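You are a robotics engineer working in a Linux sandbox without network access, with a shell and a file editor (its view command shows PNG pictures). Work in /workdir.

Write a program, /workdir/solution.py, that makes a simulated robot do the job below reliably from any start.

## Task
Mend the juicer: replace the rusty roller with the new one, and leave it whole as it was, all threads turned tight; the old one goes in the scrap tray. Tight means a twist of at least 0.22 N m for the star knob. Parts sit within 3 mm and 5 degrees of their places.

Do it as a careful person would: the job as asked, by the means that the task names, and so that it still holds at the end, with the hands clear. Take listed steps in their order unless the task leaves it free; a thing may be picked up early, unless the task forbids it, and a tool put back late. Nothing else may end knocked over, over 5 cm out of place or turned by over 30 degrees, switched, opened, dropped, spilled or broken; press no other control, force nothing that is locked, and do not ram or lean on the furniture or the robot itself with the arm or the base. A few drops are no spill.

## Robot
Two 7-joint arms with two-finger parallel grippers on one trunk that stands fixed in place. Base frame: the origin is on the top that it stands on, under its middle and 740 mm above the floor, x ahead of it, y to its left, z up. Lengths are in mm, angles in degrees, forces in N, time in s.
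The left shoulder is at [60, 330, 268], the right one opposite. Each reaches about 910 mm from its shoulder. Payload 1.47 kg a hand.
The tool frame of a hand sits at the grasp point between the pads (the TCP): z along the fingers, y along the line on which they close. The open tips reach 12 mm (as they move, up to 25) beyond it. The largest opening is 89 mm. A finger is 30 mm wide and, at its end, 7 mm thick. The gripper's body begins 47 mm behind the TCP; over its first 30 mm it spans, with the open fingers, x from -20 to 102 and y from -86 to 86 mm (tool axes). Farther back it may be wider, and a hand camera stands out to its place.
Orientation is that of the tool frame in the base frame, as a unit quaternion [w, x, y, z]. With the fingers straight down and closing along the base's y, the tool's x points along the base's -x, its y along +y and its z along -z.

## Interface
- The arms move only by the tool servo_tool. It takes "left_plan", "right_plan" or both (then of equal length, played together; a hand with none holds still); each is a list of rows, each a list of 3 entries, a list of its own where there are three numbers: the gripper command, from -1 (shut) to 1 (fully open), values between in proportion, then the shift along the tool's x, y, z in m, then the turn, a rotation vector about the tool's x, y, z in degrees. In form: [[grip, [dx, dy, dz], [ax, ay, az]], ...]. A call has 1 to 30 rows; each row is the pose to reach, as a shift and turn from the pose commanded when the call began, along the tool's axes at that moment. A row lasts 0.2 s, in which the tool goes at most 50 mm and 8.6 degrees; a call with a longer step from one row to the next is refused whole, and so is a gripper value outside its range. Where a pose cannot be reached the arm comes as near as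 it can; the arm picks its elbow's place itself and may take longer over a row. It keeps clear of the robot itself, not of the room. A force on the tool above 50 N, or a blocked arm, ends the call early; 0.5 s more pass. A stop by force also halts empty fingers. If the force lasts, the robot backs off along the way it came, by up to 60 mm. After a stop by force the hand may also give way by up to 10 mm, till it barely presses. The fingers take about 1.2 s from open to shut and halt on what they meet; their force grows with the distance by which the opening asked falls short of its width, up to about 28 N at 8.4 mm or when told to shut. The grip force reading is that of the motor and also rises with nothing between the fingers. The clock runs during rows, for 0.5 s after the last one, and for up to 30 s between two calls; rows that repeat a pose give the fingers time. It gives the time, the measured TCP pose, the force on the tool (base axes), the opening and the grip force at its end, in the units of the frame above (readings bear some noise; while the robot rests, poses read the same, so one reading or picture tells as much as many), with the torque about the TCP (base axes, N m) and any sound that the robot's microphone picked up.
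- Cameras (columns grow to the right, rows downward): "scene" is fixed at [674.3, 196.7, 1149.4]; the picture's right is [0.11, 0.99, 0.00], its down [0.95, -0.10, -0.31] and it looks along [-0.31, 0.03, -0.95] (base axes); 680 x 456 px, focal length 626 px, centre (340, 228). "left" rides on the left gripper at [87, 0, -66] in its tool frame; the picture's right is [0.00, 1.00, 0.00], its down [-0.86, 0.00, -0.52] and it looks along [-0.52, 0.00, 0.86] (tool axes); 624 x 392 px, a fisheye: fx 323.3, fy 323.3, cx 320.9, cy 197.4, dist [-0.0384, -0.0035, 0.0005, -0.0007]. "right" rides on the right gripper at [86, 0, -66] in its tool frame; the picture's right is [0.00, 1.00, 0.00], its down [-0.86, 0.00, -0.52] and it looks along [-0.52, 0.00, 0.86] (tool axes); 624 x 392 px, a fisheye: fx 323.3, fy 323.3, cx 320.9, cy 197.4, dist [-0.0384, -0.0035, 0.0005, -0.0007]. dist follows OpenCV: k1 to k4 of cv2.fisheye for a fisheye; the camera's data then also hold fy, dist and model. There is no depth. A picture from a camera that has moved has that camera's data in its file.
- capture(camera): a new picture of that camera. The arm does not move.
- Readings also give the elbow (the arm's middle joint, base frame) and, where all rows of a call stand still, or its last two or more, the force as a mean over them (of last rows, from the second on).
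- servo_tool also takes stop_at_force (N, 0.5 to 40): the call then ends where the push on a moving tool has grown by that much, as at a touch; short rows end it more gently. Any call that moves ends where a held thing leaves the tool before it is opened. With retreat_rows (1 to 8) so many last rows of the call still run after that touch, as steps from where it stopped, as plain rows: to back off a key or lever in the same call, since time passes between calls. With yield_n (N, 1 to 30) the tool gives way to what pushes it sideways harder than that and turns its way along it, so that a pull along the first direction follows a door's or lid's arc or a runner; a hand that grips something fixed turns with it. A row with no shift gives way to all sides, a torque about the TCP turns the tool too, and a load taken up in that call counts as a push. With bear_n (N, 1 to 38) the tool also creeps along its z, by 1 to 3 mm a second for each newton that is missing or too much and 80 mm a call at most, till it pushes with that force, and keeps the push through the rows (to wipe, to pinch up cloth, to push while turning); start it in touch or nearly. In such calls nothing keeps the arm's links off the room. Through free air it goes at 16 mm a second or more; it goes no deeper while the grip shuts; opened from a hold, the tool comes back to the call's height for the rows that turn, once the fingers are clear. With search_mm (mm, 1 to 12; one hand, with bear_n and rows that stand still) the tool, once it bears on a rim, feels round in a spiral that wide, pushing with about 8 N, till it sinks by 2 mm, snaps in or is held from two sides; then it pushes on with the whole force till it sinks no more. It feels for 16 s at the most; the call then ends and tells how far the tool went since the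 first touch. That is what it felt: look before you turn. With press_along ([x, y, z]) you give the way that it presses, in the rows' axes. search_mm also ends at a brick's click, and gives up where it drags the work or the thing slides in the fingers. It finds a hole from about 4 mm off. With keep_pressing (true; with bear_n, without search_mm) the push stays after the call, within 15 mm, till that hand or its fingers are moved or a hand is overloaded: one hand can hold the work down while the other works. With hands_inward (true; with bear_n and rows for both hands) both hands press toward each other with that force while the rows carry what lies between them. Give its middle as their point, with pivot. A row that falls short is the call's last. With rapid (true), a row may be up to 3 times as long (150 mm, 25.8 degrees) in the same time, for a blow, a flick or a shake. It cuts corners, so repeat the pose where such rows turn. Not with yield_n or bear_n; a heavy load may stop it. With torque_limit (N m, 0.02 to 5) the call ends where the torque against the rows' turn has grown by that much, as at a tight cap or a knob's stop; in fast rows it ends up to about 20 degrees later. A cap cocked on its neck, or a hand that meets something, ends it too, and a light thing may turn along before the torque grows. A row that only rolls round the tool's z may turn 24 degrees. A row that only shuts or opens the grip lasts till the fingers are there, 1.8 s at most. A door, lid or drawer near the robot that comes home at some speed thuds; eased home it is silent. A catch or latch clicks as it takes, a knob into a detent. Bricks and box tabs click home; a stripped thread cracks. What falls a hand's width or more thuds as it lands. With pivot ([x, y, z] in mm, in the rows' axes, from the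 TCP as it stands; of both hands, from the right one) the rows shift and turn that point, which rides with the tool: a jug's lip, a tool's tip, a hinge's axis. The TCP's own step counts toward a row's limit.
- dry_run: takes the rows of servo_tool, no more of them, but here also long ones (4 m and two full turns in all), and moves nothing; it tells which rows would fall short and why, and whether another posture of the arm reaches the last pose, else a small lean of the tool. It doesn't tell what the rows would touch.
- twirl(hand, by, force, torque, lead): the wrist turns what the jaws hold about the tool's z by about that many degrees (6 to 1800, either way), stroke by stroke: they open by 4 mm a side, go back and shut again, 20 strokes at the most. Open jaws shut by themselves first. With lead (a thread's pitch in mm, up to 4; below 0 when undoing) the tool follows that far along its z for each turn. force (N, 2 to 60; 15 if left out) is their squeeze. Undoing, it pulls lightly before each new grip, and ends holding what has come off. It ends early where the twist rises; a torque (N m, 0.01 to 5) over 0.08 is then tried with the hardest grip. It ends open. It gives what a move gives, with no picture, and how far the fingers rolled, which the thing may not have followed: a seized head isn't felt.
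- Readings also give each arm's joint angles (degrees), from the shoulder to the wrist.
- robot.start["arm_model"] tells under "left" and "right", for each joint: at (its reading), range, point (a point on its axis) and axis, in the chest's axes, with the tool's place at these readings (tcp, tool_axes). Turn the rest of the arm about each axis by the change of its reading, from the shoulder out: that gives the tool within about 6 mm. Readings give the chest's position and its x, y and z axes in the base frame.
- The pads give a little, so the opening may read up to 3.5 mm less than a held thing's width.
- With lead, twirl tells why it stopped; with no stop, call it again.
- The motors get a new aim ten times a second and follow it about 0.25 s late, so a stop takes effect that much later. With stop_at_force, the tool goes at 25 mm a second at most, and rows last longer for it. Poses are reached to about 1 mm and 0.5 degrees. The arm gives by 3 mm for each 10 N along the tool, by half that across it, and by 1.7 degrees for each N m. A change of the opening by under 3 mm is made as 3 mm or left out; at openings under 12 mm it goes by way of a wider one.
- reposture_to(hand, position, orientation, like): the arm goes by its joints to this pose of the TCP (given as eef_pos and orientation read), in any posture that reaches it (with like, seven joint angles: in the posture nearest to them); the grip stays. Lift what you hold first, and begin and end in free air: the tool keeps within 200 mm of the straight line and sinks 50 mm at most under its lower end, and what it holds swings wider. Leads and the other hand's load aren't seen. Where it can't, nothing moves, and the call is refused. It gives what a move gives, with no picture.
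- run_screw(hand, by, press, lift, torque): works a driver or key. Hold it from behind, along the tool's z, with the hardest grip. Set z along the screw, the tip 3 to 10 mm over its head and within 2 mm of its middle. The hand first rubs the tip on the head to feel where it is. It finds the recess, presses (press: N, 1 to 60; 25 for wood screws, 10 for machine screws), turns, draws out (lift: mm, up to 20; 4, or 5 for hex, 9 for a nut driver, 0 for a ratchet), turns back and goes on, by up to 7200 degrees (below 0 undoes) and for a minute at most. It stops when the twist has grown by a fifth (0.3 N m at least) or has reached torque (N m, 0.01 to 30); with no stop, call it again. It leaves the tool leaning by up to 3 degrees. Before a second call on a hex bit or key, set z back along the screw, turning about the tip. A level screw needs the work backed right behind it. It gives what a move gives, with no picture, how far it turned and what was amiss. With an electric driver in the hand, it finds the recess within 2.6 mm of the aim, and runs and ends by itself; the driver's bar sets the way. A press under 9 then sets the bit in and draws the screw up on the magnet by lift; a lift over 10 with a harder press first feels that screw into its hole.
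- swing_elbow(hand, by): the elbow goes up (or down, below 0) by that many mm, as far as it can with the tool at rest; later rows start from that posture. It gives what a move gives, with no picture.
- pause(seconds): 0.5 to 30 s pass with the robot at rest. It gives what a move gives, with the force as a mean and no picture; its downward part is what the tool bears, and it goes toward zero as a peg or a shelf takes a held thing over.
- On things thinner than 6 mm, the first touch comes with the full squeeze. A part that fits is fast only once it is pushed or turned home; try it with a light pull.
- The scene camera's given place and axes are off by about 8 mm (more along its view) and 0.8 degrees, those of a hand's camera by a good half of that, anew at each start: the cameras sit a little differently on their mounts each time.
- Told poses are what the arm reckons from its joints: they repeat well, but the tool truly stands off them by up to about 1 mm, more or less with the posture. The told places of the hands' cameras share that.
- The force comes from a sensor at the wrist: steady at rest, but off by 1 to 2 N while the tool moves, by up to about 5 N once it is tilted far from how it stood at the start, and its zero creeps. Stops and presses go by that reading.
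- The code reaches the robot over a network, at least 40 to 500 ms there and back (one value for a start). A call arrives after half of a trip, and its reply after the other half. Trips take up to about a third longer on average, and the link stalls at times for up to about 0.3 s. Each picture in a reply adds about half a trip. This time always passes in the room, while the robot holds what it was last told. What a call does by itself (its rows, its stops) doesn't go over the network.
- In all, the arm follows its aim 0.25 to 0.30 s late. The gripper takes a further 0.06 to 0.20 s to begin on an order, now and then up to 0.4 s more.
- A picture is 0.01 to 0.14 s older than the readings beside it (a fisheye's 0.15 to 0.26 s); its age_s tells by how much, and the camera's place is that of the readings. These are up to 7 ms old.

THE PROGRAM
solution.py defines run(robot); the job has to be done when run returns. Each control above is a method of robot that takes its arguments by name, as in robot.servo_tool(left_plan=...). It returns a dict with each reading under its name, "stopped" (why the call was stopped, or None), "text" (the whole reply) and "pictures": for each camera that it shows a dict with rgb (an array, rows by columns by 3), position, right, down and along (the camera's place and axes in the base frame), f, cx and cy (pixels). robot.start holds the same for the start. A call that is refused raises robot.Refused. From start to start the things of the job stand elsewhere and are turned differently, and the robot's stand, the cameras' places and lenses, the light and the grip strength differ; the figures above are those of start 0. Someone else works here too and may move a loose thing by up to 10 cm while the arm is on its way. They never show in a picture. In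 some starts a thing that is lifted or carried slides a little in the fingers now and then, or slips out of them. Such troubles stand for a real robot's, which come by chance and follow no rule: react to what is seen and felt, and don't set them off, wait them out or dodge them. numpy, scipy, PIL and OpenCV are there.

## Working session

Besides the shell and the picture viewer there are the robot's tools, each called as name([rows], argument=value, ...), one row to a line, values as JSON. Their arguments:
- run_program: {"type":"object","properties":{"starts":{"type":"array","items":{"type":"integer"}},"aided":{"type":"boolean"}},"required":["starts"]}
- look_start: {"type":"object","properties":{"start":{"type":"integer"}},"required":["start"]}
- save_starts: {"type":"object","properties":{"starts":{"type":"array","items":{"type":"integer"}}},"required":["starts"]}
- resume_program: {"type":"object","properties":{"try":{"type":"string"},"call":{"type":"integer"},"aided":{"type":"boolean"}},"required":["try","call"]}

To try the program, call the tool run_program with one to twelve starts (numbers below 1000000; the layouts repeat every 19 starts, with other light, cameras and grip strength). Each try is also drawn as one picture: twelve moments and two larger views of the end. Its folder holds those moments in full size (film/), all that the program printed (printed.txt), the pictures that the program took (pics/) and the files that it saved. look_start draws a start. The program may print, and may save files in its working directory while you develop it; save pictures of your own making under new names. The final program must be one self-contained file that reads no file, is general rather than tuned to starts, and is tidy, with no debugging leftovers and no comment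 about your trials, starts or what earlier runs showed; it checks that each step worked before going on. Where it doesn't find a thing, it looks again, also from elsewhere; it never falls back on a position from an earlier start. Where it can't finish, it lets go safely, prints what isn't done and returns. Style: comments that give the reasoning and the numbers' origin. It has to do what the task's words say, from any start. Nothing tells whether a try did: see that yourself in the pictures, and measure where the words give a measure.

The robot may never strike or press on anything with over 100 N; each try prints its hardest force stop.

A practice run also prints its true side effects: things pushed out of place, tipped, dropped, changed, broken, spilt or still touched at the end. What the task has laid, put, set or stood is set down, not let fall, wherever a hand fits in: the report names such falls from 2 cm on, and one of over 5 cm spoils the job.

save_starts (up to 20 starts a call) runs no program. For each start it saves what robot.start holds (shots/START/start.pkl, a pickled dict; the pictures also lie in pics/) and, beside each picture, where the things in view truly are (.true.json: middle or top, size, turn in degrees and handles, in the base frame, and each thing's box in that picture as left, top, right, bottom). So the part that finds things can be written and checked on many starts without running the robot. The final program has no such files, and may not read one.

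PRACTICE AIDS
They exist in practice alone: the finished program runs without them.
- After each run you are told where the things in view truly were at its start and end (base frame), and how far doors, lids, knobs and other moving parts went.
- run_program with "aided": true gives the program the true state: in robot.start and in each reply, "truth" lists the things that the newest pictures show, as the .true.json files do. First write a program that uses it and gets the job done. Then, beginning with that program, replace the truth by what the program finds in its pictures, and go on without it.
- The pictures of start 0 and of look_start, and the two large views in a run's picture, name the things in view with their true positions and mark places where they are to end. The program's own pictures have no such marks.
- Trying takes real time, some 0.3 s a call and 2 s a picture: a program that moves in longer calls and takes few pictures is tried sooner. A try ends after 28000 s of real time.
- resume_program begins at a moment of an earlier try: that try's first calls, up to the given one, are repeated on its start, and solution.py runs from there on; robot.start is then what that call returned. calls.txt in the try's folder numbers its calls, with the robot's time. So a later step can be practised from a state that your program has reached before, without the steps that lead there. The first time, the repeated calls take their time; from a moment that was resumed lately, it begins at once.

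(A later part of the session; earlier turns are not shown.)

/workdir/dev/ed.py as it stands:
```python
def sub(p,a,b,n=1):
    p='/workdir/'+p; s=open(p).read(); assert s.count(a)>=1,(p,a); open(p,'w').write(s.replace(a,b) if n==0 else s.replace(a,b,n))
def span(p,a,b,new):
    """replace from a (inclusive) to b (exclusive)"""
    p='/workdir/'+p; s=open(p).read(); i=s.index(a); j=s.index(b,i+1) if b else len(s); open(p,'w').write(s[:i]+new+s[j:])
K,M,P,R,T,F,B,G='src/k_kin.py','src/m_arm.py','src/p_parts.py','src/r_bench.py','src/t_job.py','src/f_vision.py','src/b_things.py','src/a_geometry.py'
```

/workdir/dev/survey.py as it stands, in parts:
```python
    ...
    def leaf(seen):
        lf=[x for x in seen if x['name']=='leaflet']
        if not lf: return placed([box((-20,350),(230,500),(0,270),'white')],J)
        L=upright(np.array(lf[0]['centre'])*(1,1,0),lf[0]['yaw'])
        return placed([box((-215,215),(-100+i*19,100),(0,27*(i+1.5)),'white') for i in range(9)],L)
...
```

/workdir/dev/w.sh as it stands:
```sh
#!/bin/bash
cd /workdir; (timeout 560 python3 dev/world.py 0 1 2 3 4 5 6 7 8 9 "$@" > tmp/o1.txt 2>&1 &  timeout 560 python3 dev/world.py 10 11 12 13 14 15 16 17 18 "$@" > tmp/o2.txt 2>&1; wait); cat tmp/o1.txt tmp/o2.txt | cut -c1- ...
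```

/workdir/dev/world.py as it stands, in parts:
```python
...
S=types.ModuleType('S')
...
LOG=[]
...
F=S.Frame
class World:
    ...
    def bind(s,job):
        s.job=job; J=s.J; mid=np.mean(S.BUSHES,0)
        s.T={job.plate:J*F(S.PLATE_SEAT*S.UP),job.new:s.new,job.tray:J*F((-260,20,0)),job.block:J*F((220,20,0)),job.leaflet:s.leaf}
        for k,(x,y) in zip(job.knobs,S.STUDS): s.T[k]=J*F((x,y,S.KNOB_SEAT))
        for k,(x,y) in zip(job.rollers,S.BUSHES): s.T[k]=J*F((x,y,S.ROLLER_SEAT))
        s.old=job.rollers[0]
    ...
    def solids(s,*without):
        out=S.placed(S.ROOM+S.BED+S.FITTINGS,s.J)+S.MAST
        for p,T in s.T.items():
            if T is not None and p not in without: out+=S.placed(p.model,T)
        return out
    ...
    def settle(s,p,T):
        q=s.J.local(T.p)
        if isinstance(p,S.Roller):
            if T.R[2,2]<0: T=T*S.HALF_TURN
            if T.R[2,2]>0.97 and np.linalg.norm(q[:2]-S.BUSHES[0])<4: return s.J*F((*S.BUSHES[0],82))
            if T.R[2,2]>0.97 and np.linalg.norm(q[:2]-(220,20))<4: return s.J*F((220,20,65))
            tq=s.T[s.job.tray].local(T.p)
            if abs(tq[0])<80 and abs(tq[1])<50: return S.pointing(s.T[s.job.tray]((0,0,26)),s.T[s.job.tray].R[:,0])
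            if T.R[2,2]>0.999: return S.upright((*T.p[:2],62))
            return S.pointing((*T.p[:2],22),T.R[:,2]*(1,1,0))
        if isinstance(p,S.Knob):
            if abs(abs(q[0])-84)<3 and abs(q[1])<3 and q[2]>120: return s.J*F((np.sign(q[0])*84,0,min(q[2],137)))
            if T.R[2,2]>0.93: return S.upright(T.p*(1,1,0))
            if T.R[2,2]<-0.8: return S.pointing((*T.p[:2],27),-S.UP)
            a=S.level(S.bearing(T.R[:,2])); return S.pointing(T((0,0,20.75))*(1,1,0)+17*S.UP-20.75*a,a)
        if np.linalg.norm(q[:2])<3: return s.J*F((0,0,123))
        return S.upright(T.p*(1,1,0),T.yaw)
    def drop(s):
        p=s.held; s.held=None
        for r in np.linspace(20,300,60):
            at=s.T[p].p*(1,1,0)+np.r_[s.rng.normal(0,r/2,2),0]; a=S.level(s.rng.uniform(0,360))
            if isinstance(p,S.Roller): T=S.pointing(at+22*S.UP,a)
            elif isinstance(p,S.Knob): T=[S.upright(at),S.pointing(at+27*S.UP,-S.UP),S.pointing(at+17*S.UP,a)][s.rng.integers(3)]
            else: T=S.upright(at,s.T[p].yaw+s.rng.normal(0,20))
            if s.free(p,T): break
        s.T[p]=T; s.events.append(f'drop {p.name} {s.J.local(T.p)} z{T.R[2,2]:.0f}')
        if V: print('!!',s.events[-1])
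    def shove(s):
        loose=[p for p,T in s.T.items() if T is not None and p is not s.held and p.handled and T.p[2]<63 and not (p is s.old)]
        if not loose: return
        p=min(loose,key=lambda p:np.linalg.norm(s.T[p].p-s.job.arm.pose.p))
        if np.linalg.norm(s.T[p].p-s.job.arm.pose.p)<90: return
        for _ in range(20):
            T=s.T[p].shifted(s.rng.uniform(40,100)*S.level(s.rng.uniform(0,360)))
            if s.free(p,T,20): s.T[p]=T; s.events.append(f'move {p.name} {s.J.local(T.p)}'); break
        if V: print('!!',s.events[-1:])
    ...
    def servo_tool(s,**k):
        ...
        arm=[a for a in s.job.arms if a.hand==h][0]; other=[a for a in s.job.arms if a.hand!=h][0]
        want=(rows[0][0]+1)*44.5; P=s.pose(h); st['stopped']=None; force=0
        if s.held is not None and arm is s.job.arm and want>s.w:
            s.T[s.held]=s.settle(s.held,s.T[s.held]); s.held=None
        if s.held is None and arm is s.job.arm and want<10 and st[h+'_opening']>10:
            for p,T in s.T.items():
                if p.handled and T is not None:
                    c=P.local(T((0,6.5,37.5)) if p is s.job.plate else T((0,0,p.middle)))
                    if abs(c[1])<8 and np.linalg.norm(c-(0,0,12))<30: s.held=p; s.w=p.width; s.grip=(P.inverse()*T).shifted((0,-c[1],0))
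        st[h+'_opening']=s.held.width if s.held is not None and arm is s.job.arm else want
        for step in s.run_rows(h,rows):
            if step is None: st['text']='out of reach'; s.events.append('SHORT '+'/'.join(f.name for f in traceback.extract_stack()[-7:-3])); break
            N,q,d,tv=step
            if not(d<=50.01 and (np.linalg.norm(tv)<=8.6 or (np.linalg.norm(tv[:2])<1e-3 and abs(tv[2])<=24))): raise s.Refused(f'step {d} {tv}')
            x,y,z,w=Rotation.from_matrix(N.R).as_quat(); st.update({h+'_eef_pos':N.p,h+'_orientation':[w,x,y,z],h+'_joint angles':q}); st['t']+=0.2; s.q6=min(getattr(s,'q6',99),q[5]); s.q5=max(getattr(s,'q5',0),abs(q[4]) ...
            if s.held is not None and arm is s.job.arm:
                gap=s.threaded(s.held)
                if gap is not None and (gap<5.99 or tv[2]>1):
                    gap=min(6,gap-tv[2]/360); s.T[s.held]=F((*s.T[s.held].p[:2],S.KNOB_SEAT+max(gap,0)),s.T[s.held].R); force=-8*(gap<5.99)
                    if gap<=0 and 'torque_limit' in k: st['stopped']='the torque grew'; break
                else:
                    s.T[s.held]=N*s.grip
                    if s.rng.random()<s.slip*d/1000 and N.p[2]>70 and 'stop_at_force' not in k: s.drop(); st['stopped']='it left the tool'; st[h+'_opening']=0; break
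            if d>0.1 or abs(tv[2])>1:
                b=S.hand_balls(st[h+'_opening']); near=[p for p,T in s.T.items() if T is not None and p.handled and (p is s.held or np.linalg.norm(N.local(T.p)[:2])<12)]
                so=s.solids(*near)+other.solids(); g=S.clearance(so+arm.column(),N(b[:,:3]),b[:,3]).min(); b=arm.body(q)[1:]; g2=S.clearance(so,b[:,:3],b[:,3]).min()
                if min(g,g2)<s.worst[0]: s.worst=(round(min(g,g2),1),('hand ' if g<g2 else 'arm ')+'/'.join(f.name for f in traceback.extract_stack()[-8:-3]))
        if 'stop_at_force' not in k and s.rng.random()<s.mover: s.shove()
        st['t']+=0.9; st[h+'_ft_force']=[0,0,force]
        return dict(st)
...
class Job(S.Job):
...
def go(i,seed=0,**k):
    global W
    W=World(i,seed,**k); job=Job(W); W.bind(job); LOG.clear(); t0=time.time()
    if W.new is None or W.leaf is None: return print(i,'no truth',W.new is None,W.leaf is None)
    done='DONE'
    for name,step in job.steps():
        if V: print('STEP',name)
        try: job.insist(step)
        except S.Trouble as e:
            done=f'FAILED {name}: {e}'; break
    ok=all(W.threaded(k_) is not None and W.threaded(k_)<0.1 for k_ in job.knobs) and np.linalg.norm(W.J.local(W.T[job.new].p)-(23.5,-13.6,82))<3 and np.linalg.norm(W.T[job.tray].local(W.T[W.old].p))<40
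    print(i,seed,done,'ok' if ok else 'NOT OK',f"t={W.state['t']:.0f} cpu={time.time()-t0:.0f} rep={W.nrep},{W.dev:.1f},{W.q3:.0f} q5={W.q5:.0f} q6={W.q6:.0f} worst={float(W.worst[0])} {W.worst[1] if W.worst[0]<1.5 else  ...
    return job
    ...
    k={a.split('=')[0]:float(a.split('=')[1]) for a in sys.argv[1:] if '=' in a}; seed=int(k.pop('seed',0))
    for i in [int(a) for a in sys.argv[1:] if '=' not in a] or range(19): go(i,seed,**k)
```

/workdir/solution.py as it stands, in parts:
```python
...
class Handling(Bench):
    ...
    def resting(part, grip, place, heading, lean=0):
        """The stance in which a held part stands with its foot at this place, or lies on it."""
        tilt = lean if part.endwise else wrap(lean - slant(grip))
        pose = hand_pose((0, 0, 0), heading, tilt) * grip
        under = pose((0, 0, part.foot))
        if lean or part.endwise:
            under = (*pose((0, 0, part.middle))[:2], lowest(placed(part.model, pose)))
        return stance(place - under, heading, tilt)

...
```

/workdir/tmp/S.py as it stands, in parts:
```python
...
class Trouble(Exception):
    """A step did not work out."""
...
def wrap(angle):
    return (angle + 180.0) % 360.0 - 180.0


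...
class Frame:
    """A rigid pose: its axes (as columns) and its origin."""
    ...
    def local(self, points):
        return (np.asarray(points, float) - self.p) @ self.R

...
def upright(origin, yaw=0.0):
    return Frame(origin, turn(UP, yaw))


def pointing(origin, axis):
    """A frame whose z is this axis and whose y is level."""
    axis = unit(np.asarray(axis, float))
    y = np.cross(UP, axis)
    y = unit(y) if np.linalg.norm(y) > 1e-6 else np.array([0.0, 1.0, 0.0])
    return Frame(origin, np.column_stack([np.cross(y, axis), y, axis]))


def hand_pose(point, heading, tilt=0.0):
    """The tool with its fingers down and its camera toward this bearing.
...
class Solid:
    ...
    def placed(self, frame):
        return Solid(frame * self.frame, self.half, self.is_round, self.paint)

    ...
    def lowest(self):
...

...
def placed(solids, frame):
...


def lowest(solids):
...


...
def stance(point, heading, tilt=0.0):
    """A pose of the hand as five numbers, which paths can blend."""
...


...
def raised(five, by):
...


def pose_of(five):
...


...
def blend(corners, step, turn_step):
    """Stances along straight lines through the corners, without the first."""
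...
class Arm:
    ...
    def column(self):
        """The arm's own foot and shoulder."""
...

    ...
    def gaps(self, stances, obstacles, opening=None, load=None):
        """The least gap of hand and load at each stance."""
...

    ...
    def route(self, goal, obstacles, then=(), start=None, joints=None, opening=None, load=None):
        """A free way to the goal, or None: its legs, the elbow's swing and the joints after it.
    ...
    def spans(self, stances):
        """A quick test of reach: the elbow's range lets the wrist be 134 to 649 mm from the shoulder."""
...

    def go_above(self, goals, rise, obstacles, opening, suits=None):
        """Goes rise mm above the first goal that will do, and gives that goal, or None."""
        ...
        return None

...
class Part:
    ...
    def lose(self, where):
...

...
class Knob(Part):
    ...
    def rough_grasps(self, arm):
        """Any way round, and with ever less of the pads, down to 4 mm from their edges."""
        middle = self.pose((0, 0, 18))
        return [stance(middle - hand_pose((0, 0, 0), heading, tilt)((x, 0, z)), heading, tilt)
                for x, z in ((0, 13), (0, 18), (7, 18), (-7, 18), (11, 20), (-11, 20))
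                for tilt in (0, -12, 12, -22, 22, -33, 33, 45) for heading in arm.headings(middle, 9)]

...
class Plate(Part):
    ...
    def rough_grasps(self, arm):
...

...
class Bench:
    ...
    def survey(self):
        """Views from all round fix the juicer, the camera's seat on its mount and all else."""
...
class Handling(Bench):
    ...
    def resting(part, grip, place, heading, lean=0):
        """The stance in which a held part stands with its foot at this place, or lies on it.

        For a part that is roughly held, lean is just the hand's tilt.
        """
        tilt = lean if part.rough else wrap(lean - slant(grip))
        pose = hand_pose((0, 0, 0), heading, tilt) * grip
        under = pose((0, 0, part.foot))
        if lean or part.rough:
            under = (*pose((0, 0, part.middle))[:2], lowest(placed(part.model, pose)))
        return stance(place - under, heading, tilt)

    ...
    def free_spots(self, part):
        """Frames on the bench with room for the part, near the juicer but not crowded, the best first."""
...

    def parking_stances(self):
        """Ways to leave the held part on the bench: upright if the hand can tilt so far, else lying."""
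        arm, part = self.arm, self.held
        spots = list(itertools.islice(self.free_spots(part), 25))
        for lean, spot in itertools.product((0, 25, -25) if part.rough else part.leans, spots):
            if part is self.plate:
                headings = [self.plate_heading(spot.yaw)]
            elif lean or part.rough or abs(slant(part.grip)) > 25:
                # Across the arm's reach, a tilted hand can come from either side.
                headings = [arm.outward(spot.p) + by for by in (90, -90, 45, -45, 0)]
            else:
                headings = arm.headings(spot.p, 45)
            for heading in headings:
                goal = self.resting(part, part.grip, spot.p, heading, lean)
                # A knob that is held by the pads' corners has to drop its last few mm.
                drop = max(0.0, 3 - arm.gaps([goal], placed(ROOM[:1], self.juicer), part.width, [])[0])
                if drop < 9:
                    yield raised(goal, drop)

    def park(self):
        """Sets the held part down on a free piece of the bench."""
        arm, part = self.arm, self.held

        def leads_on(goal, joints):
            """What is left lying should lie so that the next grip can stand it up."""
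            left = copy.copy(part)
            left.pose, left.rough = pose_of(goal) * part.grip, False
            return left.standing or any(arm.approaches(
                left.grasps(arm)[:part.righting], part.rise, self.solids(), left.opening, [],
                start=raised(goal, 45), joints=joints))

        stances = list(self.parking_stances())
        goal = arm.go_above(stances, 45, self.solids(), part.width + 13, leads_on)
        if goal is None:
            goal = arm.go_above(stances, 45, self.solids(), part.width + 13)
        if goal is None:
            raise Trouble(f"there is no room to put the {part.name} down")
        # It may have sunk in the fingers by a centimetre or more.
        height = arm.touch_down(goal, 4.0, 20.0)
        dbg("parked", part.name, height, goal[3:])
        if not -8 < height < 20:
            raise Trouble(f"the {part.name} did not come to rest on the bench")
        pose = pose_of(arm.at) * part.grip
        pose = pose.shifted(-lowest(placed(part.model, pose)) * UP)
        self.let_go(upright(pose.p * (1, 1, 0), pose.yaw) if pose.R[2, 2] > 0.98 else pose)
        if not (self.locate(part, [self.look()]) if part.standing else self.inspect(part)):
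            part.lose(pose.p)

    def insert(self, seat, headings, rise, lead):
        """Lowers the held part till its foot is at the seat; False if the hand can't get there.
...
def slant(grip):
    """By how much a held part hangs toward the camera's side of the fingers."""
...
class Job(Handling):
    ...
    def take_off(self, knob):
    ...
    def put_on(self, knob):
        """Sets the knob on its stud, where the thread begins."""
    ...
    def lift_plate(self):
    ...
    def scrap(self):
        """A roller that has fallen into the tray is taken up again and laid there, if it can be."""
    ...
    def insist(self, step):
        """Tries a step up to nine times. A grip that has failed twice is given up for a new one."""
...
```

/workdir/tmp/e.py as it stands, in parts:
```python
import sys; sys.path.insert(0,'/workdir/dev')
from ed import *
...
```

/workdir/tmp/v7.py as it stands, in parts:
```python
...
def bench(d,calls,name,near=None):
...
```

```bash
cd /workdir && cat > dev/phys.py <<'E'
"""drops a part onto my own model of the scene, for realistic rest poses"""
import mujoco,numpy as np
from scipy.spatial.transform import Rotation
def _q(R): x,y,z,w=Rotation.from_matrix(R).as_quat(); return f'{w} {x} {y} {z}'
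def _v(p): return ' '.join(str(x/1000) for x in p)
def _g(s):
    return f'<geom type="{"cylinder" if s.is_round else "box"}" size="{_v(s.half[1:] if s.is_round else s.half)}" pos="{_v(s.frame.p)}" quat="{_q(s.frame.R)}"/>'
def fall(S,model,T,solids,rng,spin=2.0,speed=0.05):
    fixed=[s for s in solids if s.half.min()>0.3 and not (s.paint=='unsure' and np.allclose(s.half,(60,49.5,17.5)))]
    xml=f'''<mujoco><option timestep="0.001" cone="elliptic"/><default><geom condim="6" friction="0.6 0.004 0.0002" solref="0.004 0.6" density="3000"/></default>
<worldbody>{"".join(map(_g,fixed))}<body pos="{_v(T.p)}" quat="{_q(T.R)}"><freejoint/>{"".join(_g(s) for s in model if not(s.is_round and abs(s.half[0]-21.9)<0.01))}</body></worldbody></mujoco>'''
    m=mujoco.MjModel.from_xml_string(xml); d=mujoco.MjData(m)
    d.qvel[:3]=rng.normal(0,speed,3); d.qvel[3:]=rng.normal(0,spin,3)
    for i in range(30):
        mujoco.mj_step(m,d,300)
        if np.abs(d.qvel).max()<0.01 or d.qpos[2]<-0.1: break
    w,x,y,z=d.qpos[3:]
    return S.Frame(d.qpos[:3]*1000,Rotation.from_quat([x,y,z,w]).as_matrix())
E
python3 - <<'E'
import sys; sys.path.insert(0,'/workdir/dev')
from ed import *
W='dev/world.py'
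span(W,'        for r in np.linspace(20,300,60):','        s.T[p]=T; s.events','''        T=s.fall(p,s.T[p],2.0,0.06)
''')
sub(W,"z{T.R[2,2]:.0f}')","ax{s.J.R.T@T.R[:,2]}')")
sub(W,'    def drop(s):','''    def fall(s,p,T,spin,speed):
        import phys
        T=phys.fall(S,p.model,T,s.solids(p)+s.job.arm.column()+s.job.idle.column(),s.rng,spin,speed)
        return T*S.HALF_TURN if isinstance(p,S.Roller) and T.R[2,2]<0 else T
    def drop(s):''')
sub(W,"            if T.R[2,2]>0.999: return S.upright((*T.p[:2],62))\n            return S.pointing((*T.p[:2],22),T.R[:,2]*(1,1,0))","            return s.fall(p,T,0.02,0)")
span(W,"            if T.R[2,2]>0.93: return S.upright(T.p*(1,1,0))","        if np.linalg.norm(q[:2])<3: return","            return s.fall(p,T,0.02,0)\n")
sub(W,"if s.rng.random()<s.slip*d/1000 and N.p[2]>70 and 'stop_at_force' not in k:","if s.due(d) and N.p[2]>70 and (N.p[2]>P.p[2] or 'stop_at_force' not in k):")
sub(W,'    def shove(s):','''    def due(s,d):
        """slip=n: one slip for a part of kind n (1 knob, 2 plate, 3 rusty, 4 new), at a chance point of its way"""
        kind=1 if isinstance(s.held,S.Knob) else 2 if s.held is s.job.plate else 3 if s.held is s.old else 4
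        if kind!=s.slip: return False
        if not hasattr(s,'way'): s.way=s.rng.uniform(20,{1:900,2:900,3:450,4:550}[kind])
        s.way-=d
        if s.way<0: s.slip=0; return True
    def shove(s):''')
sub(W,"s.held=p; s.w=p.width;","s.held=p; s.w=p.width+3;")
sub(W,"or not(W.slip or W.mover)]","or not(k.get('slip') or W.mover)]")
E
sed -i "s/for i in \[int(a) for a in sys.argv\[1:\] if '=' not in a\] or range(19): go(i,seed,\*\*k)/for i in [int(a) for a in sys.argv[1:] if '=' not in a] or range(19): go(i,seed*100+i,**k)/" dev/world.py
time dev/w.sh slip=1 seed=1 | cut -c1-220
```

```text
0 100 DONE ok t=958 cpu=18 rep=83,2.0,48 q5=56 q6=23 worst=4.0  ['drop star knob [ 45.1 166.6   7.8] ax[-0.8  0.4  0.5]']
1 101 DONE ok t=930 cpu=19 rep=70,1.7,33 q5=43 q6=23 worst=2.6  ['drop star knob [-97.6 -99.3   7.8] ax[ 0.8 -0.3  0.5]']
2 102 DONE ok t=817 cpu=10 rep=41,2.9,40 q5=57 q6=16 worst=1.3 hand fit_new_roller/pick_up/lift/feel/play ['drop star knob [113.2 164.7   7.8] ax[-0.9  0.   0.5]']
3 103 DONE ok t=875 cpu=10 rep=71,1.5,34 q5=53 q6=22 worst=3.0  ['drop star knob [140.3 168.8   7.8] ax[-0.7  0.5  0.5]']
4 104 DONE ok t=774 cpu=9 rep=49,1.9,32 q5=38 q6=23 worst=3.6  
5 105 DONE ok t=832 cpu=10 rep=60,2.0,33 q5=61 q6=24 worst=2.8  ['drop star knob [-30.9  95.3   7.8] ax[-0.1  0.9  0.5]']
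6 106 DONE ok t=834 cpu=10 rep=54,1.7,36 q5=45 q6=22 worst=3.2  ['drop star knob [  77.5 -157.4   17.5] ax[ 0.5 -0.9  0. ]']
7 107 DONE ok t=946 cpu=27 rep=77,2.0,38 q5=53 q6=15 worst=4.0  ['drop star knob [ 83.9   0.4 143. ] ax[-0.  0.  1.]']
8 108 DONE ok t=821 cpu=11 rep=51,2.2,35 q5=94 q6=24 worst=3.8  ['drop star knob [ 78.5 141.9  -0. ] ax[-0. -0.  1.]']
9 109 DONE ok t=943 cpu=14 rep=67,2.4,36 q5=101 q6=26 worst=3.0  ['drop star knob [-36.3 118.3  27. ] ax[ 0.  0. -1.]']
10 110 DONE ok t=932 cpu=16 rep=69,2.0,36 q5=63 q6=19 worst=-1.3 hand park/let_go/lift/feel/play ['drop star knob [-68. 123.  27.] ax[ 0.  0. -1.]']
11 111 DONE ok t=918 cpu=17 rep=68,2.3,40 q5=56 q6=23 worst=1.3 hand park/let_go/lift/feel/play ['drop star knob [162. -36.  27.] ax[-0.  0. -1.]']
12 112 DONE ok t=847 cpu=10 rep=44,2.2,33 q5=125 q6=15 worst=3.0  ['drop star knob [-174.8  195.1   27. ] ax[ 0.  0. -1.]']
13 113 DONE ok t=803 cpu=11 rep=38,1.7,33 q5=41 q6=26 worst=4.0  ['drop star knob [-60.8 105.1   7.8] ax[-0.8  0.2  0.5]']
14 114 FAILED taking off the first star knob: the star knob is out of reach NOT OK t=435 cpu=11 rep=57,2.3,25 q5=36 q6=62 worst=0.9 hand inspect/look_down_on/travel/move/play ['drop star knob [ -0.5 -63.2   7.8] ax[-0.2 
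     TROUBLE the thing slipped out of the fingers ['<lambda>', 'take_off', 'stand_up', 'park', 'go_above', 'travel', 'move', 'play', 'call'] 
     TROUBLE the star knob is out of reach ['<lambda>', 'take_off', 'stand_up', 'take']
15 115 DONE ok t=772 cpu=9 rep=46,1.7,29 q5=35 q6=26 worst=3.9  
16 116 DONE ok t=787 cpu=9 rep=48,1.5,32 q5=35 q6=25 worst=4.0  ['drop star knob [-140.5  169.    -0. ] ax[-0. -0.  1.]']
17 117 DONE ok t=859 cpu=16 rep=54,2.0,33 q5=67 q6=25 worst=3.0  ['drop star knob [111.4 150.4   7.8] ax[-0.7 -0.5  0.5]']
18 118 DONE ok t=865 cpu=12 rep=59,2.0,39 q5=51 q6=21 worst=3.0  ['drop star knob [-167.1  -70.8    7.8] ax[-0.4  0.8  0.5]']
real	2m17.511s
user	4m8.515s
sys	0m0.211s
```

```bash
cd /workdir && cat > dev/fall.py <<'E'
"""fall.py kind trials layouts... : recovery from physical drops (kind 1 knob, 2 plate, 3 rusty, 4 new)"""
import sys; sys.path.insert(0,'/workdir/dev')
import world as Wd, numpy as np, time, copy, os
from world import S,F,World,Job,LOG
kind,N=int(sys.argv[1]),int(sys.argv[2]); seed=int(os.environ.get('SEED',0)); only=os.environ.get('ONLY')
bad=tot=0
for i in map(int,sys.argv[3:]):
    W=Wd.W=World(i,seed*100+i); job=Job(W); W.bind(job); job.survey(); J=W.J
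    if kind>1:
        for k in job.knobs: job.take_off(k)
        job.lift_plate()
    if kind>3: job.scrap()
    base=(W,job)
    for n in range(N):
        if only and n!=int(only): continue
        W,job=copy.deepcopy(base); Wd.W=W; rng=W.rng=np.random.default_rng([seed,i,n]); LOG.clear(); W.worst=(1e9,''); t0=W.state['t']; c0=time.time()
        u=rng.uniform(0,1)
        if kind==1:
            p=job.knobs[n%2]; a=W.T[p].p.copy(); b=next(job.free_spots(p)).p if rng.random()<.7 else J((rng.uniform(-200,200),rng.choice([-130,130]),0))
            T=S.upright((a+(b-a)*u)*(1,1,0)+rng.uniform(165,190)*S.UP); step=lambda: job.put_on(p)
        elif kind==2:
            p=job.plate; a=p.home.p; b=W.T[p].p; T=S.upright((a+(b-a)*u)*(1,1,0)+168*S.UP,p.home.yaw+u*S.wrap(W.T[p].yaw-p.home.yaw)); step=job.refit_plate
        elif kind==3:
            p=job.old; a=p.home.p; b=J((-230,20,0)); T=S.hand_pose((a+(b-a)*u)*(1,1,0)+240*S.UP,rng.uniform(0,360),30*u); step=job.scrap; p.grip=F()
        else:
            p=job.new; a=job.old.home.p; b=W.T[p].p; T=S.hand_pose((a+(b-a)*u)*(1,1,0)+230*S.UP,rng.uniform(0,360),rng.uniform(0,5)); step=job.fit_new_roller; p.grip=F()
        W.T[p]=W.fall(p,T,1.0 if kind==1 else 0.3,0.06); p.lose(T.p); q=J.local(W.T[p].p); ax=J.R.T@W.T[p].R[:,2]
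        try: job.insist(step); res='ok'
        except S.Trouble as e: res=f'FAILED {e}'
        tot+=1; bad+=res!='ok'
        if res!='ok' or W.worst[0]<0 or Wd.V or len(LOG)>2: print(i,n,q,ax,res,f"t={W.state['t']-t0:.0f} cpu={time.time()-c0:.0f} tr={len(LOG)}",W.worst if W.worst[0]<0 else '','' if np.linalg.norm(J.local(W.T[p].p)-q)<1 or res=='ok' else f'now {J.local(W.T[p].p)} {J.R.T@W.T[p].R[:,2]}',flush=True)
print('failed',bad,'of',tot)
E
cat > dev/f.sh <<'E'
#!/bin/bash
cd /workdir; (timeout 570 python3 dev/fall.py $1 $2 ${A:-0 1 4 7} > tmp/o1.txt 2>&1 &  timeout 570 python3 dev/fall.py $1 $2 ${B:-3 12 8 14} > tmp/o2.txt 2>&1; wait); cat tmp/o1.txt tmp/o2.txt | sed -e 's/np.float64//' | tr -s ' ' | cut -c1-220
E
chmod +x dev/f.sh; time dev/f.sh 1 20
```

```text
0 1 [ 59.3 227.3 31.4] [ 0.1 0.3 -0.9] FAILED a star knob can't be brought to its stud t=70 cpu=3 tr=9 now [ 59.4 227.3 389.3] [ 0.1 0.3 -0.9]
0 10 [11.8 95.7 7.8] [-0.3 -0.8 0.5] FAILED the star knob is out of reach t=189 cpu=78 tr=9 
0 11 [ 2.1 104.5 27. ] [-0. -0. -1.] ok t=170 cpu=6 tr=0 ((-4.3), 'hand park/let_go/lift/feel/play') 
0 12 [136. 87.6 27. ] [-0. -0. -1.] ok t=177 cpu=4 tr=0 ((-4.2), 'hand park/let_go/lift/feel/play') 
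0 18 [ 92.9 -67.5 27. ] [ 0. 0. -1.] ok t=164 cpu=5 tr=0 ((-3.0), 'hand take/pick_up/lift/feel/play') 
1 0 [-72.4 94.7 27. ] [ 0. -0. -1.] ok t=212 cpu=11 tr=0 ((-8.7), 'hand park/let_go/lift/feel/play') 
1 1 [ 21.5 177. 27. ] [ 0. -0. -1.] ok t=140 cpu=3 tr=0 ((-3.5), 'hand park/let_go/lift/feel/play') 
1 2 [-85.2 124.6 27. ] [ 0. 0. -1.] ok t=141 cpu=3 tr=0 ((-3.4), 'hand park/let_go/lift/feel/play') 
1 6 [-151.7 22.7 27. ] [ 0. -0. -1.] ok t=216 cpu=8 tr=0 ((-3.5), 'hand park/let_go/lift/feel/play') 
1 7 [223.7 60.4 17.5] [0.9 0.4 0. ] ok t=132 cpu=6 tr=0 ((-2.1), 'hand take/pick_up/lift/feel/play') 
1 8 [-93.3 82.8 27. ] [ 0. -0. -1.] FAILED the star knob is out of reach t=259 cpu=17 tr=9 
1 9 [152.2 49.3 7.8] [-0.8 -0.2 0.5] ok t=147 cpu=3 tr=0 ((-9.6), 'hand park/let_go/lift/feel/play') 
1 11 [122.6 136.3 27. ] [-0. 0. -1.] ok t=159 cpu=5 tr=0 ((-3.5), 'hand park/let_go/lift/feel/play') 
1 15 [ 55.1 28.3 148.2] [-0.8 -0.6 0. ] ok t=148 cpu=4 tr=0 ((-12.0), 'hand park/let_go/lift/feel/play') 
1 17 [ 71.5 -69. 27. ] [ 0. 0. -1.] FAILED the star knob is out of reach t=289 cpu=7 tr=9 
1 18 [-142.5 -33.3 7.8] [0.8 0.2 0.5] ok t=147 cpu=4 tr=0 ((-8.2), 'hand park/let_go/lift/feel/play') 
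4 2 [-15.9 -68.8 21.5] [-0.2 1. -0.2] FAILED the star knob is out of reach t=288 cpu=11 tr=9 
4 7 [ -4.1 102.7 7.8] [ 0.7 -0.5 0.5] ok t=135 cpu=4 tr=0 ((-1.0), 'hand park/let_go/lift/feel/play') 
4 10 [-105. -77.7 -0. ] [ 0. -0. 1.] FAILED the star knob is out of reach t=390 cpu=8 tr=9 
4 11 [37.9 92.5 7.8] [ 0.4 -0.8 0.5] FAILED the star knob is out of reach t=255 cpu=20 tr=9 
7 0 [-71.7 -5.8 138.8] [ 0.7 -0.5 0.5] ok t=127 cpu=3 tr=0 ((-0.8), 'hand park/let_go/lift/feel/play') 
7 2 [ -42.6 -157.7 27. ] [-0. 0. -1.] ok t=167 cpu=5 tr=0 ((-4.4), 'hand park/let_go/lift/feel/play') 
7 4 [-147.1 93.3 17.5] [-0.9 -0.4 0. ] ok t=138 cpu=3 tr=0 ((-7.9), 'hand park/let_go/lift/feel/play') 
7 11 [ 2.9 220.6 17.5] [1. 0.2 0. ] ok t=154 cpu=5 tr=0 ((-3.4), 'hand park/let_go/lift/feel/play') 
7 15 [30.6 68.3 27. ] [-0. -0. -1.] FAILED the star knob is out of reach t=269 cpu=15 tr=9 
3 4 [-35.6 153.7 27. ] [ 0. 0. -1.] FAILED the star knob is out of reach t=277 cpu=7 tr=9 
3 5 [152.6 33.1 7.8] [0.8 0.3 0.5] ok t=134 cpu=4 tr=0 ((-2.0), 'hand park/let_go/lift/feel/play') 
3 8 [14. 77. 27.] [ 0. -0. -1.] FAILED the star knob is out of reach t=277 cpu=11 tr=9 
3 13 [ 807.4 81.8 -878. ] [ 0.2 -0.9 -0.3] FAILED the star knob was not found t=1166 cpu=91 tr=9 
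3 15 [-47.7 88.5 -0. ] [0. 0. 1.] FAILED the star knob is out of reach t=282 cpu=8 tr=9 
3 19 [ 56.1 49.3 138.8] [-0.9 -0.1 0.5] ok t=137 cpu=5 tr=0 ((-1.4), 'hand park/let_go/lift/feel/play') 
12 3 [145.4 -1. 7.8] [-0.4 -0.8 0.5] ok t=133 cpu=4 tr=0 ((-0.4), 'hand park/let_go/lift/feel/play') 
12 4 [-40.2 42.3 148.5] [ 0.6 -0.8 0. ] ok t=169 cpu=4 tr=0 ((-8.4), 'hand park/let_go/lift/feel/play') 
12 5 [-30.7 -49.8 7.8] [ 0.8 -0.3 0.5] FAILED the star knob is out of reach t=346 cpu=14 tr=9 
12 6 [-66.9 15.5 131. ] [-0. -0. 1.] ok t=73 cpu=2 tr=0 ((-0.7), 'hand take/pick_up/lift/feel/play') 
12 7 [67.3 88.5 31.5] [-0. -0.4 -0.9] FAILED a star knob can't be brought to its stud t=70 cpu=4 tr=9 now [148.8 106.5 389.2] [ 0. 0. -1.]
12 9 [167.7 60.4 7.8] [-0.9 0. 0.5] ok t=124 cpu=3 tr=0 ((-0.7), 'hand park/let_go/lift/feel/play') 
12 17 [220.9 -55.2 7.8] [-0.4 -0.8 0.5] ok t=126 cpu=3 tr=0 ((-2.5), 'hand park/let_go/lift/feel/play') 
8 3 [ 7.7 123.4 27. ] [-0. 0. -1.] ok t=138 cpu=5 tr=0 ((-6.1), 'hand park/let_go/lift/feel/play') 
8 4 [-19.2 146.5 27. ] [-0. 0. -1.] ok t=144 cpu=6 tr=0 ((-6.0), 'hand park/let_go/lift/feel/play') 
8 7 [ 26.9 100.3 27. ] [-0. -0. -1.] ok t=137 cpu=7 tr=0 ((-6.0), 'hand park/let_go/lift/feel/play') 
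8 14 [-69.1 22.9 138.8] [0.6 0.7 0.5] ok t=116 cpu=4 tr=0 ((-2.0), 'hand park/let_go/lift/feel/play') 
8 16 [-21.6 87.1 7.8] [ 0.1 -0.9 0.5] ok t=189 cpu=11 tr=0 ((-11.8), 'hand park/let_go/lift/feel/play') 
8 17 [ 81.7 -3.3 148.5] [-0.5 -0.9 0. ] ok t=137 cpu=4 tr=0 ((-11.9), 'hand park/let_go/lift/feel/play') 
8 19 [ 3. 73. 17.5] [-0.8 -0.6 0. ] FAILED the star knob is out of reach t=268 cpu=17 tr=9 
14 1 [ 81.9 -177.2 27. ] [ 0. 0. -1.] ok t=142 cpu=3 tr=0 ((-10.4), 'hand park/let_go/lift/feel/play') 
14 2 [ 68.3 -137.8 27. ] [ 0. 0. -1.] ok t=207 cpu=5 tr=0 ((-2.7), 'hand park/let_go/lift/feel/play') 
14 3 [145.3 -58.4 27. ] [-0. 0. -1.] ok t=186 cpu=8 tr=0 ((-3.0), 'hand park/let_go/lift/feel/play') 
14 4 [ -94.8 -143.1 7.8] [ 0.1 -0.9 0.5] FAILED the star knob is out of reach t=312 cpu=6 tr=9 
14 6 [ 14.2 -82.3 27. ] [ 0. 0. -1.] FAILED the star knob is out of reach t=280 cpu=12 tr=9 
14 7 [ 187.8 -105.5 27. ] [-0. 0. -1.] ok t=187 cpu=6 tr=0 ((-2.2), 'hand park/let_go/lift/feel/play') 
14 8 [ 77. -85.4 7.8] [0.3 0.8 0.5] ok t=149 cpu=5 tr=0 ((-11.6), 'hand park/let_go/lift/feel/play') 
14 9 [158.1 -42.1 27. ] [-0. 0. -1.] ok t=190 cpu=6 tr=0 ((-2.8), 'hand park/let_go/lift/feel/play') 
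14 10 [ 25.6 -117.5 27. ] [ 0. 0. -1.] FAILED the star knob is out of reach t=280 cpu=12 tr=9 
14 11 [ 22.2 -86.9 -0. ] [-0. -0. 1.] FAILED the star knob is out of reach t=299 cpu=13 tr=9 
14 16 [ 34.9 -100.1 27. ] [ 0. 0. -1.] FAILED the star knob is out of reach t=275 cpu=13 tr=9 
14 17 [ 93.5 -122.5 27. ] [ 0. 0. -1.] ok t=197 cpu=5 tr=0 ((-2.5), 'hand park/let_go/lift/feel/play') 
14 18 [-84.9 -76.8 27. ] [ 0. 0. -1.] FAILED the star knob is out of reach t=285 cpu=8 tr=9 
14 19 [ 81.8 -153.4 27. ] [ 0. 0. -1.] ok t=136 cpu=4 tr=0 ((-10.4), 'hand park/let_go/lift/feel/play') 
failed 13 of 80
real	9m30.015s
user	17m13.866s
sys	0m0.227s
```

```bash
cd /workdir && sed -i "s/if min(g,g2)<s.worst\[0\]: s.worst=/if min(g,g2)<s.worst[0] and not any(f.name in('let_go','pick_up') for f in traceback.extract_stack()[-8:]): s.worst=/" dev/world.py && cat > tmp/y.py <<'E'
import sys; sys.path.insert(0,'/workdir/dev')
import world as Wd, numpy as np, collections
from world import S,F,World,Job
def why(job,goals,rise,opening):
    arm=job.arm; ob=job.solids(); c=collections.Counter(); ex={}
    for g in goals:
        ab=S.raised(g,rise)
        if arm.gaps([g],ob,opening,[])[0]<2.5: k='gap'
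        elif arm.gaps(S.blend([g,ab],8,8),ob,opening,[]).min()<2.5: k='gap up'
        elif not arm.spans([g,ab]): k='span'
        elif c['route']+c['ok']>40: k='more'
        elif arm.route(ab,ob,[g],opening=opening) is None: k='route'
        else: k='ok'
        c[k]+=1; ex.setdefault(k,(S.wrap(g[3]-job.juicer.yaw).round(),g[4]))
    return dict(c),{k:tuple(map(float,v)) for k,v in ex.items() if k!='gap'}
cases=eval(sys.argv[1])
for i,q,ax in cases:
    W=Wd.W=World(i); job=Job(W); W.bind(job); job.survey(); J=W.J
    p=job.knobs[0]; p.pose=J*S.pointing(q,ax); 
    print(i,q,'foot',J.local(job.arm.foot)[:2],'leaf',J.local(W.leaf.p)[:2],'new',J.local(W.new.p))
    p.rough=True; print('    ',*why(job,p.rough_grasps(job.arm),p.rise,p.opening))
E
python3 tmp/y.py "[(3,(-35.6,153.7,27),(0,0,-1)),(14,(25.6,-117.5,27),(0,0,-1)),(14,(-94.8,-143.1,7.8),(.1,-.9,.5)),(0,(11.8,95.7,7.8),(-.3,-.8,.5)),(1,(-93.3,82.8,27),(0,0,-1)),(1,(71.5,-69,27),(0,0,-1)),(4,(-105,-77.7,0),(0,0,1)),(4,(37.9,92.5,7.8),(.4,-.8,.5)),(7,(30.6,68.3,27),(0,0,-1)),(8,(3,73,17.5),(-.8,-.6,0)),(14,(-84.9,-76.8,27),(0,0,-1))]"
```

```text
3 (-35.6, 153.7, 27) foot [-174.9  200.8] leaf [-28.7 307.7] new [-21.2 187.4  62. ]
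     {'gap': 1484, 'gap up': 4} {'gap up': (-118.0, -22.0)}
14 (25.6, -117.5, 27) foot [-174.6 -181.1] leaf [-18.9 265.1] new [  -7.8 -135.7   62. ]
     {'gap': 1486, 'gap up': 2} {'gap up': (27.0, -22.0)}
14 (-94.8, -143.1, 7.8) foot [-174.6 -181.1] leaf [-18.9 265.1] new [  -7.8 -135.7   62. ]
     {'gap': 1488} {}
0 (11.8, 95.7, 7.8) foot [-174.   251.1] leaf [110.7 238.1] new [292.7 -33.2  62. ]
     {'gap': 1455, 'span': 28, 'route': 1, 'ok': 4} {'span': (83.0, -22.0), 'route': (-106.0, 45.0), 'ok': (65.0, -22.0)}
1 (-93.3, 82.8, 27) foot [  74.3 -181.2] leaf [-69.5 225.3] new [ 209.3 -154.8   62. ]
     {'gap': 1488} {}
1 (71.5, -69, 27) foot [  74.3 -181.2] leaf [-69.5 225.3] new [ 209.3 -154.8   62. ]
     {'gap': 1488} {}
4 (-105, -77.7, 0) foot [-174.7 -181. ] leaf [ 69.4 297.3] new [106.8 128.7  62. ]
     {'gap': 1485, 'span': 3} {'span': (110.0, 0.0)}
4 (37.9, 92.5, 7.8) foot [-174.7 -181. ] leaf [ 69.4 297.3] new [106.8 128.7  62. ]
     {'gap': 1488} {}
7 (30.6, 68.3, 27) foot [  74.5 -181.2] leaf [ 10.5 246.9] new [216.4 136.5  22. ]
     {'gap': 1488} {}
8 (3, 73, 17.5) foot [-174.6 -181. ] leaf [ 59.9 207.5] new [222.7 138.6  22. ]
     {'gap': 1488} {}
14 (-84.9, -76.8, 27) foot [-174.6 -181.1] leaf [-18.9 265.1] new [  -7.8 -135.7   62. ]
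     {'gap': 1488} {}
```

```bash
cd /workdir && cat > tmp/e.py <<'E'
import sys; sys.path.insert(0,'/workdir/dev')
from ed import *
sub(P,'''        middle = self.pose((0, 0, 18))
''','''        middle = self.pose((0, 0, 18))
        middle[2] = lowest(placed(self.model, self.pose)) + 18
''')
span(T,'''        """The stance in which a held part stands''','''        return stance(place - under''','''        """The stance in which a held part stands with its foot at this place, or lies on it."""
        tilt = wrap(lean - slant(grip))
        pose = hand_pose((0, 0, 0), heading, tilt) * grip
        under = pose((0, 0, part.foot))
        if lean:
            under = (*pose((0, 0, part.middle))[:2], lowest(placed(part.model, pose)))
''')
span(T,'''    def parking_stances(self):''','''            if part is self.plate:
                headings = [self.plate''','''    def parking_stances(self, leans):
        """Ways to leave the held part on the bench."""
        arm, part = self.arm, self.held
        for lean, spot in itertools.product(leans, itertools.islice(self.free_spots(part), 25)):
''')
sub(T,'elif lean or part.rough or abs','elif lean or abs')
sub(T,'"""Sets the held part down on a free piece of the bench."""','"""Sets the held part down on a free piece of the bench: upright, else lying, else as it is held."""')
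span(T,'''        stances = list(self.parking_stances())''','''            raise Trouble(f"there is no room''','''        proper = [] if part.rough else list(self.parking_stances(part.leans))
        anyhow = self.parking_stances([slant(part.grip) + tilt for tilt in (0, 25, -25)])
        for stances, suits in ((proper, leads_on), (proper, None), (anyhow, None)):
            goal = arm.go_above(stances, 45, self.solids(), part.width + 13, suits)
            if goal is not None:
                break
        else:
''')
sub(T,'left.pose, left.rough = pose_of(goal) * part.grip, False','left.pose = pose_of(goal) * part.grip')
E
python3 tmp/e.py; time A="0 1 4" B="3 12 14" dev/f.sh 3 15
```

```text
1 2 [-588. 506.4 22. ] [0.8 0.6 0. ] FAILED the rusty roller was not found t=1332 cpu=36 tr=9 
1 12 [ 52. -83. 22.] [ 0.9 -0.5 0. ] FAILED the rusty roller is out of reach t=380 cpu=4 tr=9 
1 13 [ 3.1 -92.5 32.4] [0.4 0.8 0.3] FAILED the rusty roller is out of reach t=343 cpu=4 tr=9 
4 1 [-143.5 -46.6 22. ] [0.3 1. 0. ] ok t=166 cpu=3 tr=0 ((-2.7), 'hand reach_for/go_above/travel/move/play') 
4 10 [-216.2 -0.9 39. ] [ 0.8 -0.5 0.4] FAILED the rusty roller is out of reach t=354 cpu=4 tr=9 
failed 4 of 45
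3 6 [-85.5 156.7 22. ] [0.1 1. 0. ] FAILED the rusty roller is out of reach t=429 cpu=4 tr=9 
3 10 [-140.4 65.1 22.1] [-0.2 -1. 0. ] FAILED the rusty roller is out of reach t=365 cpu=4 tr=9 
3 11 [-144.9 75.7 34.7] [ 0.5 -0.8 0.4] FAILED the rusty roller is out of reach t=362 cpu=4 tr=9 
3 12 [-51.3 115.4 22. ] [ 0.3 -1. 0. ] FAILED the rusty roller is out of reach t=407 cpu=4 tr=9 
3 14 [-21.9 107.6 32.7] [ 0.2 -0.9 0.3] FAILED the rusty roller is out of reach t=415 cpu=5 tr=9 
12 4 [ -8.7 -68.5 22. ] [ 1. -0.2 0. ] FAILED the rusty roller is out of reach t=339 cpu=4 tr=9 
14 2 [-324.1 32.5 40.7] [-0.3 0.9 0.4] FAILED the rusty roller is out of reach t=327 cpu=4 tr=9 
14 3 [-225.5 -61. 22. ] [-1. 0.1 0. ] FAILED the rusty roller is out of reach t=350 cpu=4 tr=9 
14 4 [-113. -90.1 22.1] [-0.5 0.9 0. ] FAILED the rusty roller is out of reach t=400 cpu=4 tr=9 
14 7 [-118.9 -90.4 22.1] [ 0. -1. 0.] FAILED the rusty roller is out of reach t=398 cpu=4 tr=9 
14 12 [-137.8 55.6 35.4] [-0.4 -0.8 0.4] FAILED the rusty roller is out of reach t=353 cpu=4 tr=9 
failed 11 of 45
real	2m13.613s
user	4m1.587s
sys	0m0.181s
```

```bash
cd /workdir && time A="0 1 4" B="3 12 14" dev/f.sh 2 15
```

```text
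0 1 [ -22.5 -119.7 33.3] [-0.1 -0.6 -0.8] FAILED the cheek plate is out of reach t=219 cpu=3 tr=9 
0 7 [ -4.7 -164.5 41.6] [ 0. 0.6 -0.8] FAILED the cheek plate is out of reach t=218 cpu=3 tr=9 
0 8 [ 6. -159.8 41.6] [-0. 0.6 -0.8] FAILED the cheek plate is out of reach t=224 cpu=3 tr=9 
0 10 [ 3.4 -107.3 15.7] [-0. -0.4 0.9] FAILED the cheek plate is out of reach t=363 cpu=4 tr=9 now [ 0.1 13.5 0. ] [0. 0. 1.]
0 13 [ 17.6 -60.8 38.9] [-0. -0.9 0.4] FAILED the cheek plate is out of reach t=229 cpu=3 tr=9 
0 14 [ -8.8 -162.1 41.6] [ 0.1 0.6 -0.8] FAILED the cheek plate is out of reach t=220 cpu=3 tr=9 
1 4 [ -61.7 -106.7 33.3] [ 0.1 -0.6 -0.8] FAILED the cheek plate is out of reach t=273 cpu=3 tr=9 
1 5 [ -65.6 -106.5 33.3] [ 0.1 -0.6 -0.8] FAILED the cheek plate is out of reach t=274 cpu=3 tr=9 
1 6 [ -59.9 -104.2 33.3] [ 0.1 -0.6 -0.8] FAILED the cheek plate is out of reach t=275 cpu=3 tr=9 
1 10 [-47.2 -97.5 33.3] [ 0.2 -0.6 -0.8] FAILED the cheek plate is out of reach t=274 cpu=3 tr=9 
4 2 [ 65.2 -101.4 15.3] [-0. -0.4 0.9] FAILED the cheek plate is out of reach t=282 cpu=3 tr=9 now [-0.3 13.6 0. ] [0. 0. 1.]
4 3 [ 23.5 -57.4 39.7] [ 0.1 -0.9 0.4] FAILED the cheek plate is out of reach t=263 cpu=3 tr=9 
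4 6 [ 34.9 -177.2 41.6] [-0. 0.6 -0.8] FAILED the cheek plate is out of reach t=269 cpu=3 tr=9 
4 8 [ 18.7 -142.4 41.6] [ 0.1 0.6 -0.8] FAILED the cheek plate is out of reach t=268 cpu=3 tr=9 
4 11 [ 13.7 -164.6 41.6] [-0.1 0.6 -0.8] FAILED the cheek plate is out of reach t=266 cpu=3 tr=9 
failed 15 of 45
3 4 [ -11.4 -168.8 41.6] [ 0. 0.6 -0.8] FAILED the cheek plate is out of reach t=220 cpu=3 tr=9 
3 5 [-17.8 -68. 36.2] [-0.2 -0.8 0.5] FAILED the cheek plate is out of reach t=244 cpu=3 tr=9 
3 6 [ 10.6 -167. 41.6] [-0.1 0.6 -0.8] FAILED the cheek plate is out of reach t=218 cpu=3 tr=9 
3 9 [ 1.8 -150.6 41.6] [ 0. 0.6 -0.8] FAILED the cheek plate is out of reach t=216 cpu=3 tr=9 
3 12 [ -26.5 -165.1 41.6] [ 0.1 0.6 -0.8] FAILED the cheek plate is out of reach t=218 cpu=3 tr=9 
3 13 [ -5.5 -108.2 33.3] [-0.1 -0.6 -0.8] FAILED the cheek plate is out of reach t=229 cpu=3 tr=9 
3 14 [ -19.5 -158.8 41.6] [ 0.1 0.6 -0.8] FAILED the cheek plate is out of reach t=218 cpu=3 tr=9 
12 0 [-30.8 -66.3 35.7] [-0.1 -0.8 0.6] FAILED the cheek plate is out of reach t=271 cpu=3 tr=9 
12 1 [-24.9 -98.6 33.3] [ 0. -0.6 -0.8] FAILED the cheek plate is out of reach t=276 cpu=3 tr=9 
12 2 [-22.5 -93.5 33.3] [ 0.1 -0.6 -0.8] FAILED the cheek plate is out of reach t=272 cpu=3 tr=9 
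12 4 [ -51.6 -162.5 41.6] [ 0. 0.6 -0.8] FAILED the cheek plate is out of reach t=271 cpu=3 tr=9 
12 5 [-85.5 -85.9 20.2] [-0. -0.5 0.9] FAILED the cheek plate is out of reach t=372 cpu=4 tr=9 ((-2.8), 'hand <module>/insist/recover/feel/play') now [-0. 17.7 0. ] [0. 0. 1.]
12 6 [ -29. -168.1 44.2] [-0. 0.6 -0.8] FAILED the cheek plate is out of reach t=268 cpu=3 tr=9 
12 9 [-69.8 -96.9 16. ] [ 0. -0.4 0.9] FAILED the cheek plate is out of reach t=356 cpu=4 tr=9 now [-0.1 14. 0. ] [0. 0. 1.]
12 12 [ -50.7 -161.9 41.6] [ 0.1 0.6 -0.8] FAILED the cheek plate is out of reach t=269 cpu=3 tr=9 
14 4 [ 55.2 182.1 33.3] [-0.3 -0.6 -0.8] FAILED the cheek plate is out of reach t=222 cpu=3 tr=9 
14 6 [18.4 72.5 46.8] [0. 0.8 0.6] FAILED the cheek plate is out of reach t=236 cpu=3 tr=9 
14 7 [ 6.5 125.2 41.6] [-0. 0.6 -0.8] FAILED the cheek plate is out of reach t=226 cpu=3 tr=9 
14 9 [ -1.6 175.1 33.3] [ 0.1 -0.6 -0.8] FAILED the cheek plate is out of reach t=219 cpu=3 tr=9 
14 10 [ 17.5 120.2 41.6] [ 0.1 0.6 -0.8] FAILED the cheek plate is out of reach t=223 cpu=3 tr=9 
14 13 [ 11.7 173.9 33.3] [ 0.1 -0.6 -0.8] FAILED the cheek plate is out of reach t=219 cpu=3 tr=9 
failed 21 of 45
real	1m29.080s
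user	2m49.621s
sys	0m0.095s
```

```bash
cd /workdir && time A="0 1 4" B="3 12 14" dev/f.sh 4 12
```

```text
1 1 [106.8 -98.1 22. ] [-0.7 0.7 0. ] FAILED the new roller is out of reach t=292 cpu=4 tr=9 
1 6 [ -1.4 -114.5 22. ] [0.6 0.8 0. ] FAILED the new roller is out of reach t=284 cpu=4 tr=9 
1 7 [ 18.2 -75.9 22. ] [0.9 0.3 0. ] FAILED the new roller is out of reach t=285 cpu=4 tr=9 
1 9 [ 38. -86.9 22. ] [-0.9 0.3 0. ] FAILED the new roller is out of reach t=284 cpu=3 tr=9 
failed 4 of 36
3 8 [-22.4 89.3 50.4] [ 0.1 -0.7 0.7] FAILED the new roller is out of reach t=271 cpu=3 tr=9 
14 1 [ 828.7 131.2 -958.2] [-0.9 -0. 0.5] FAILED the new roller was not found t=1305 cpu=30 tr=9 
failed 2 of 36
real	3m59.265s
user	6m42.711s
sys	0m0.190s
```

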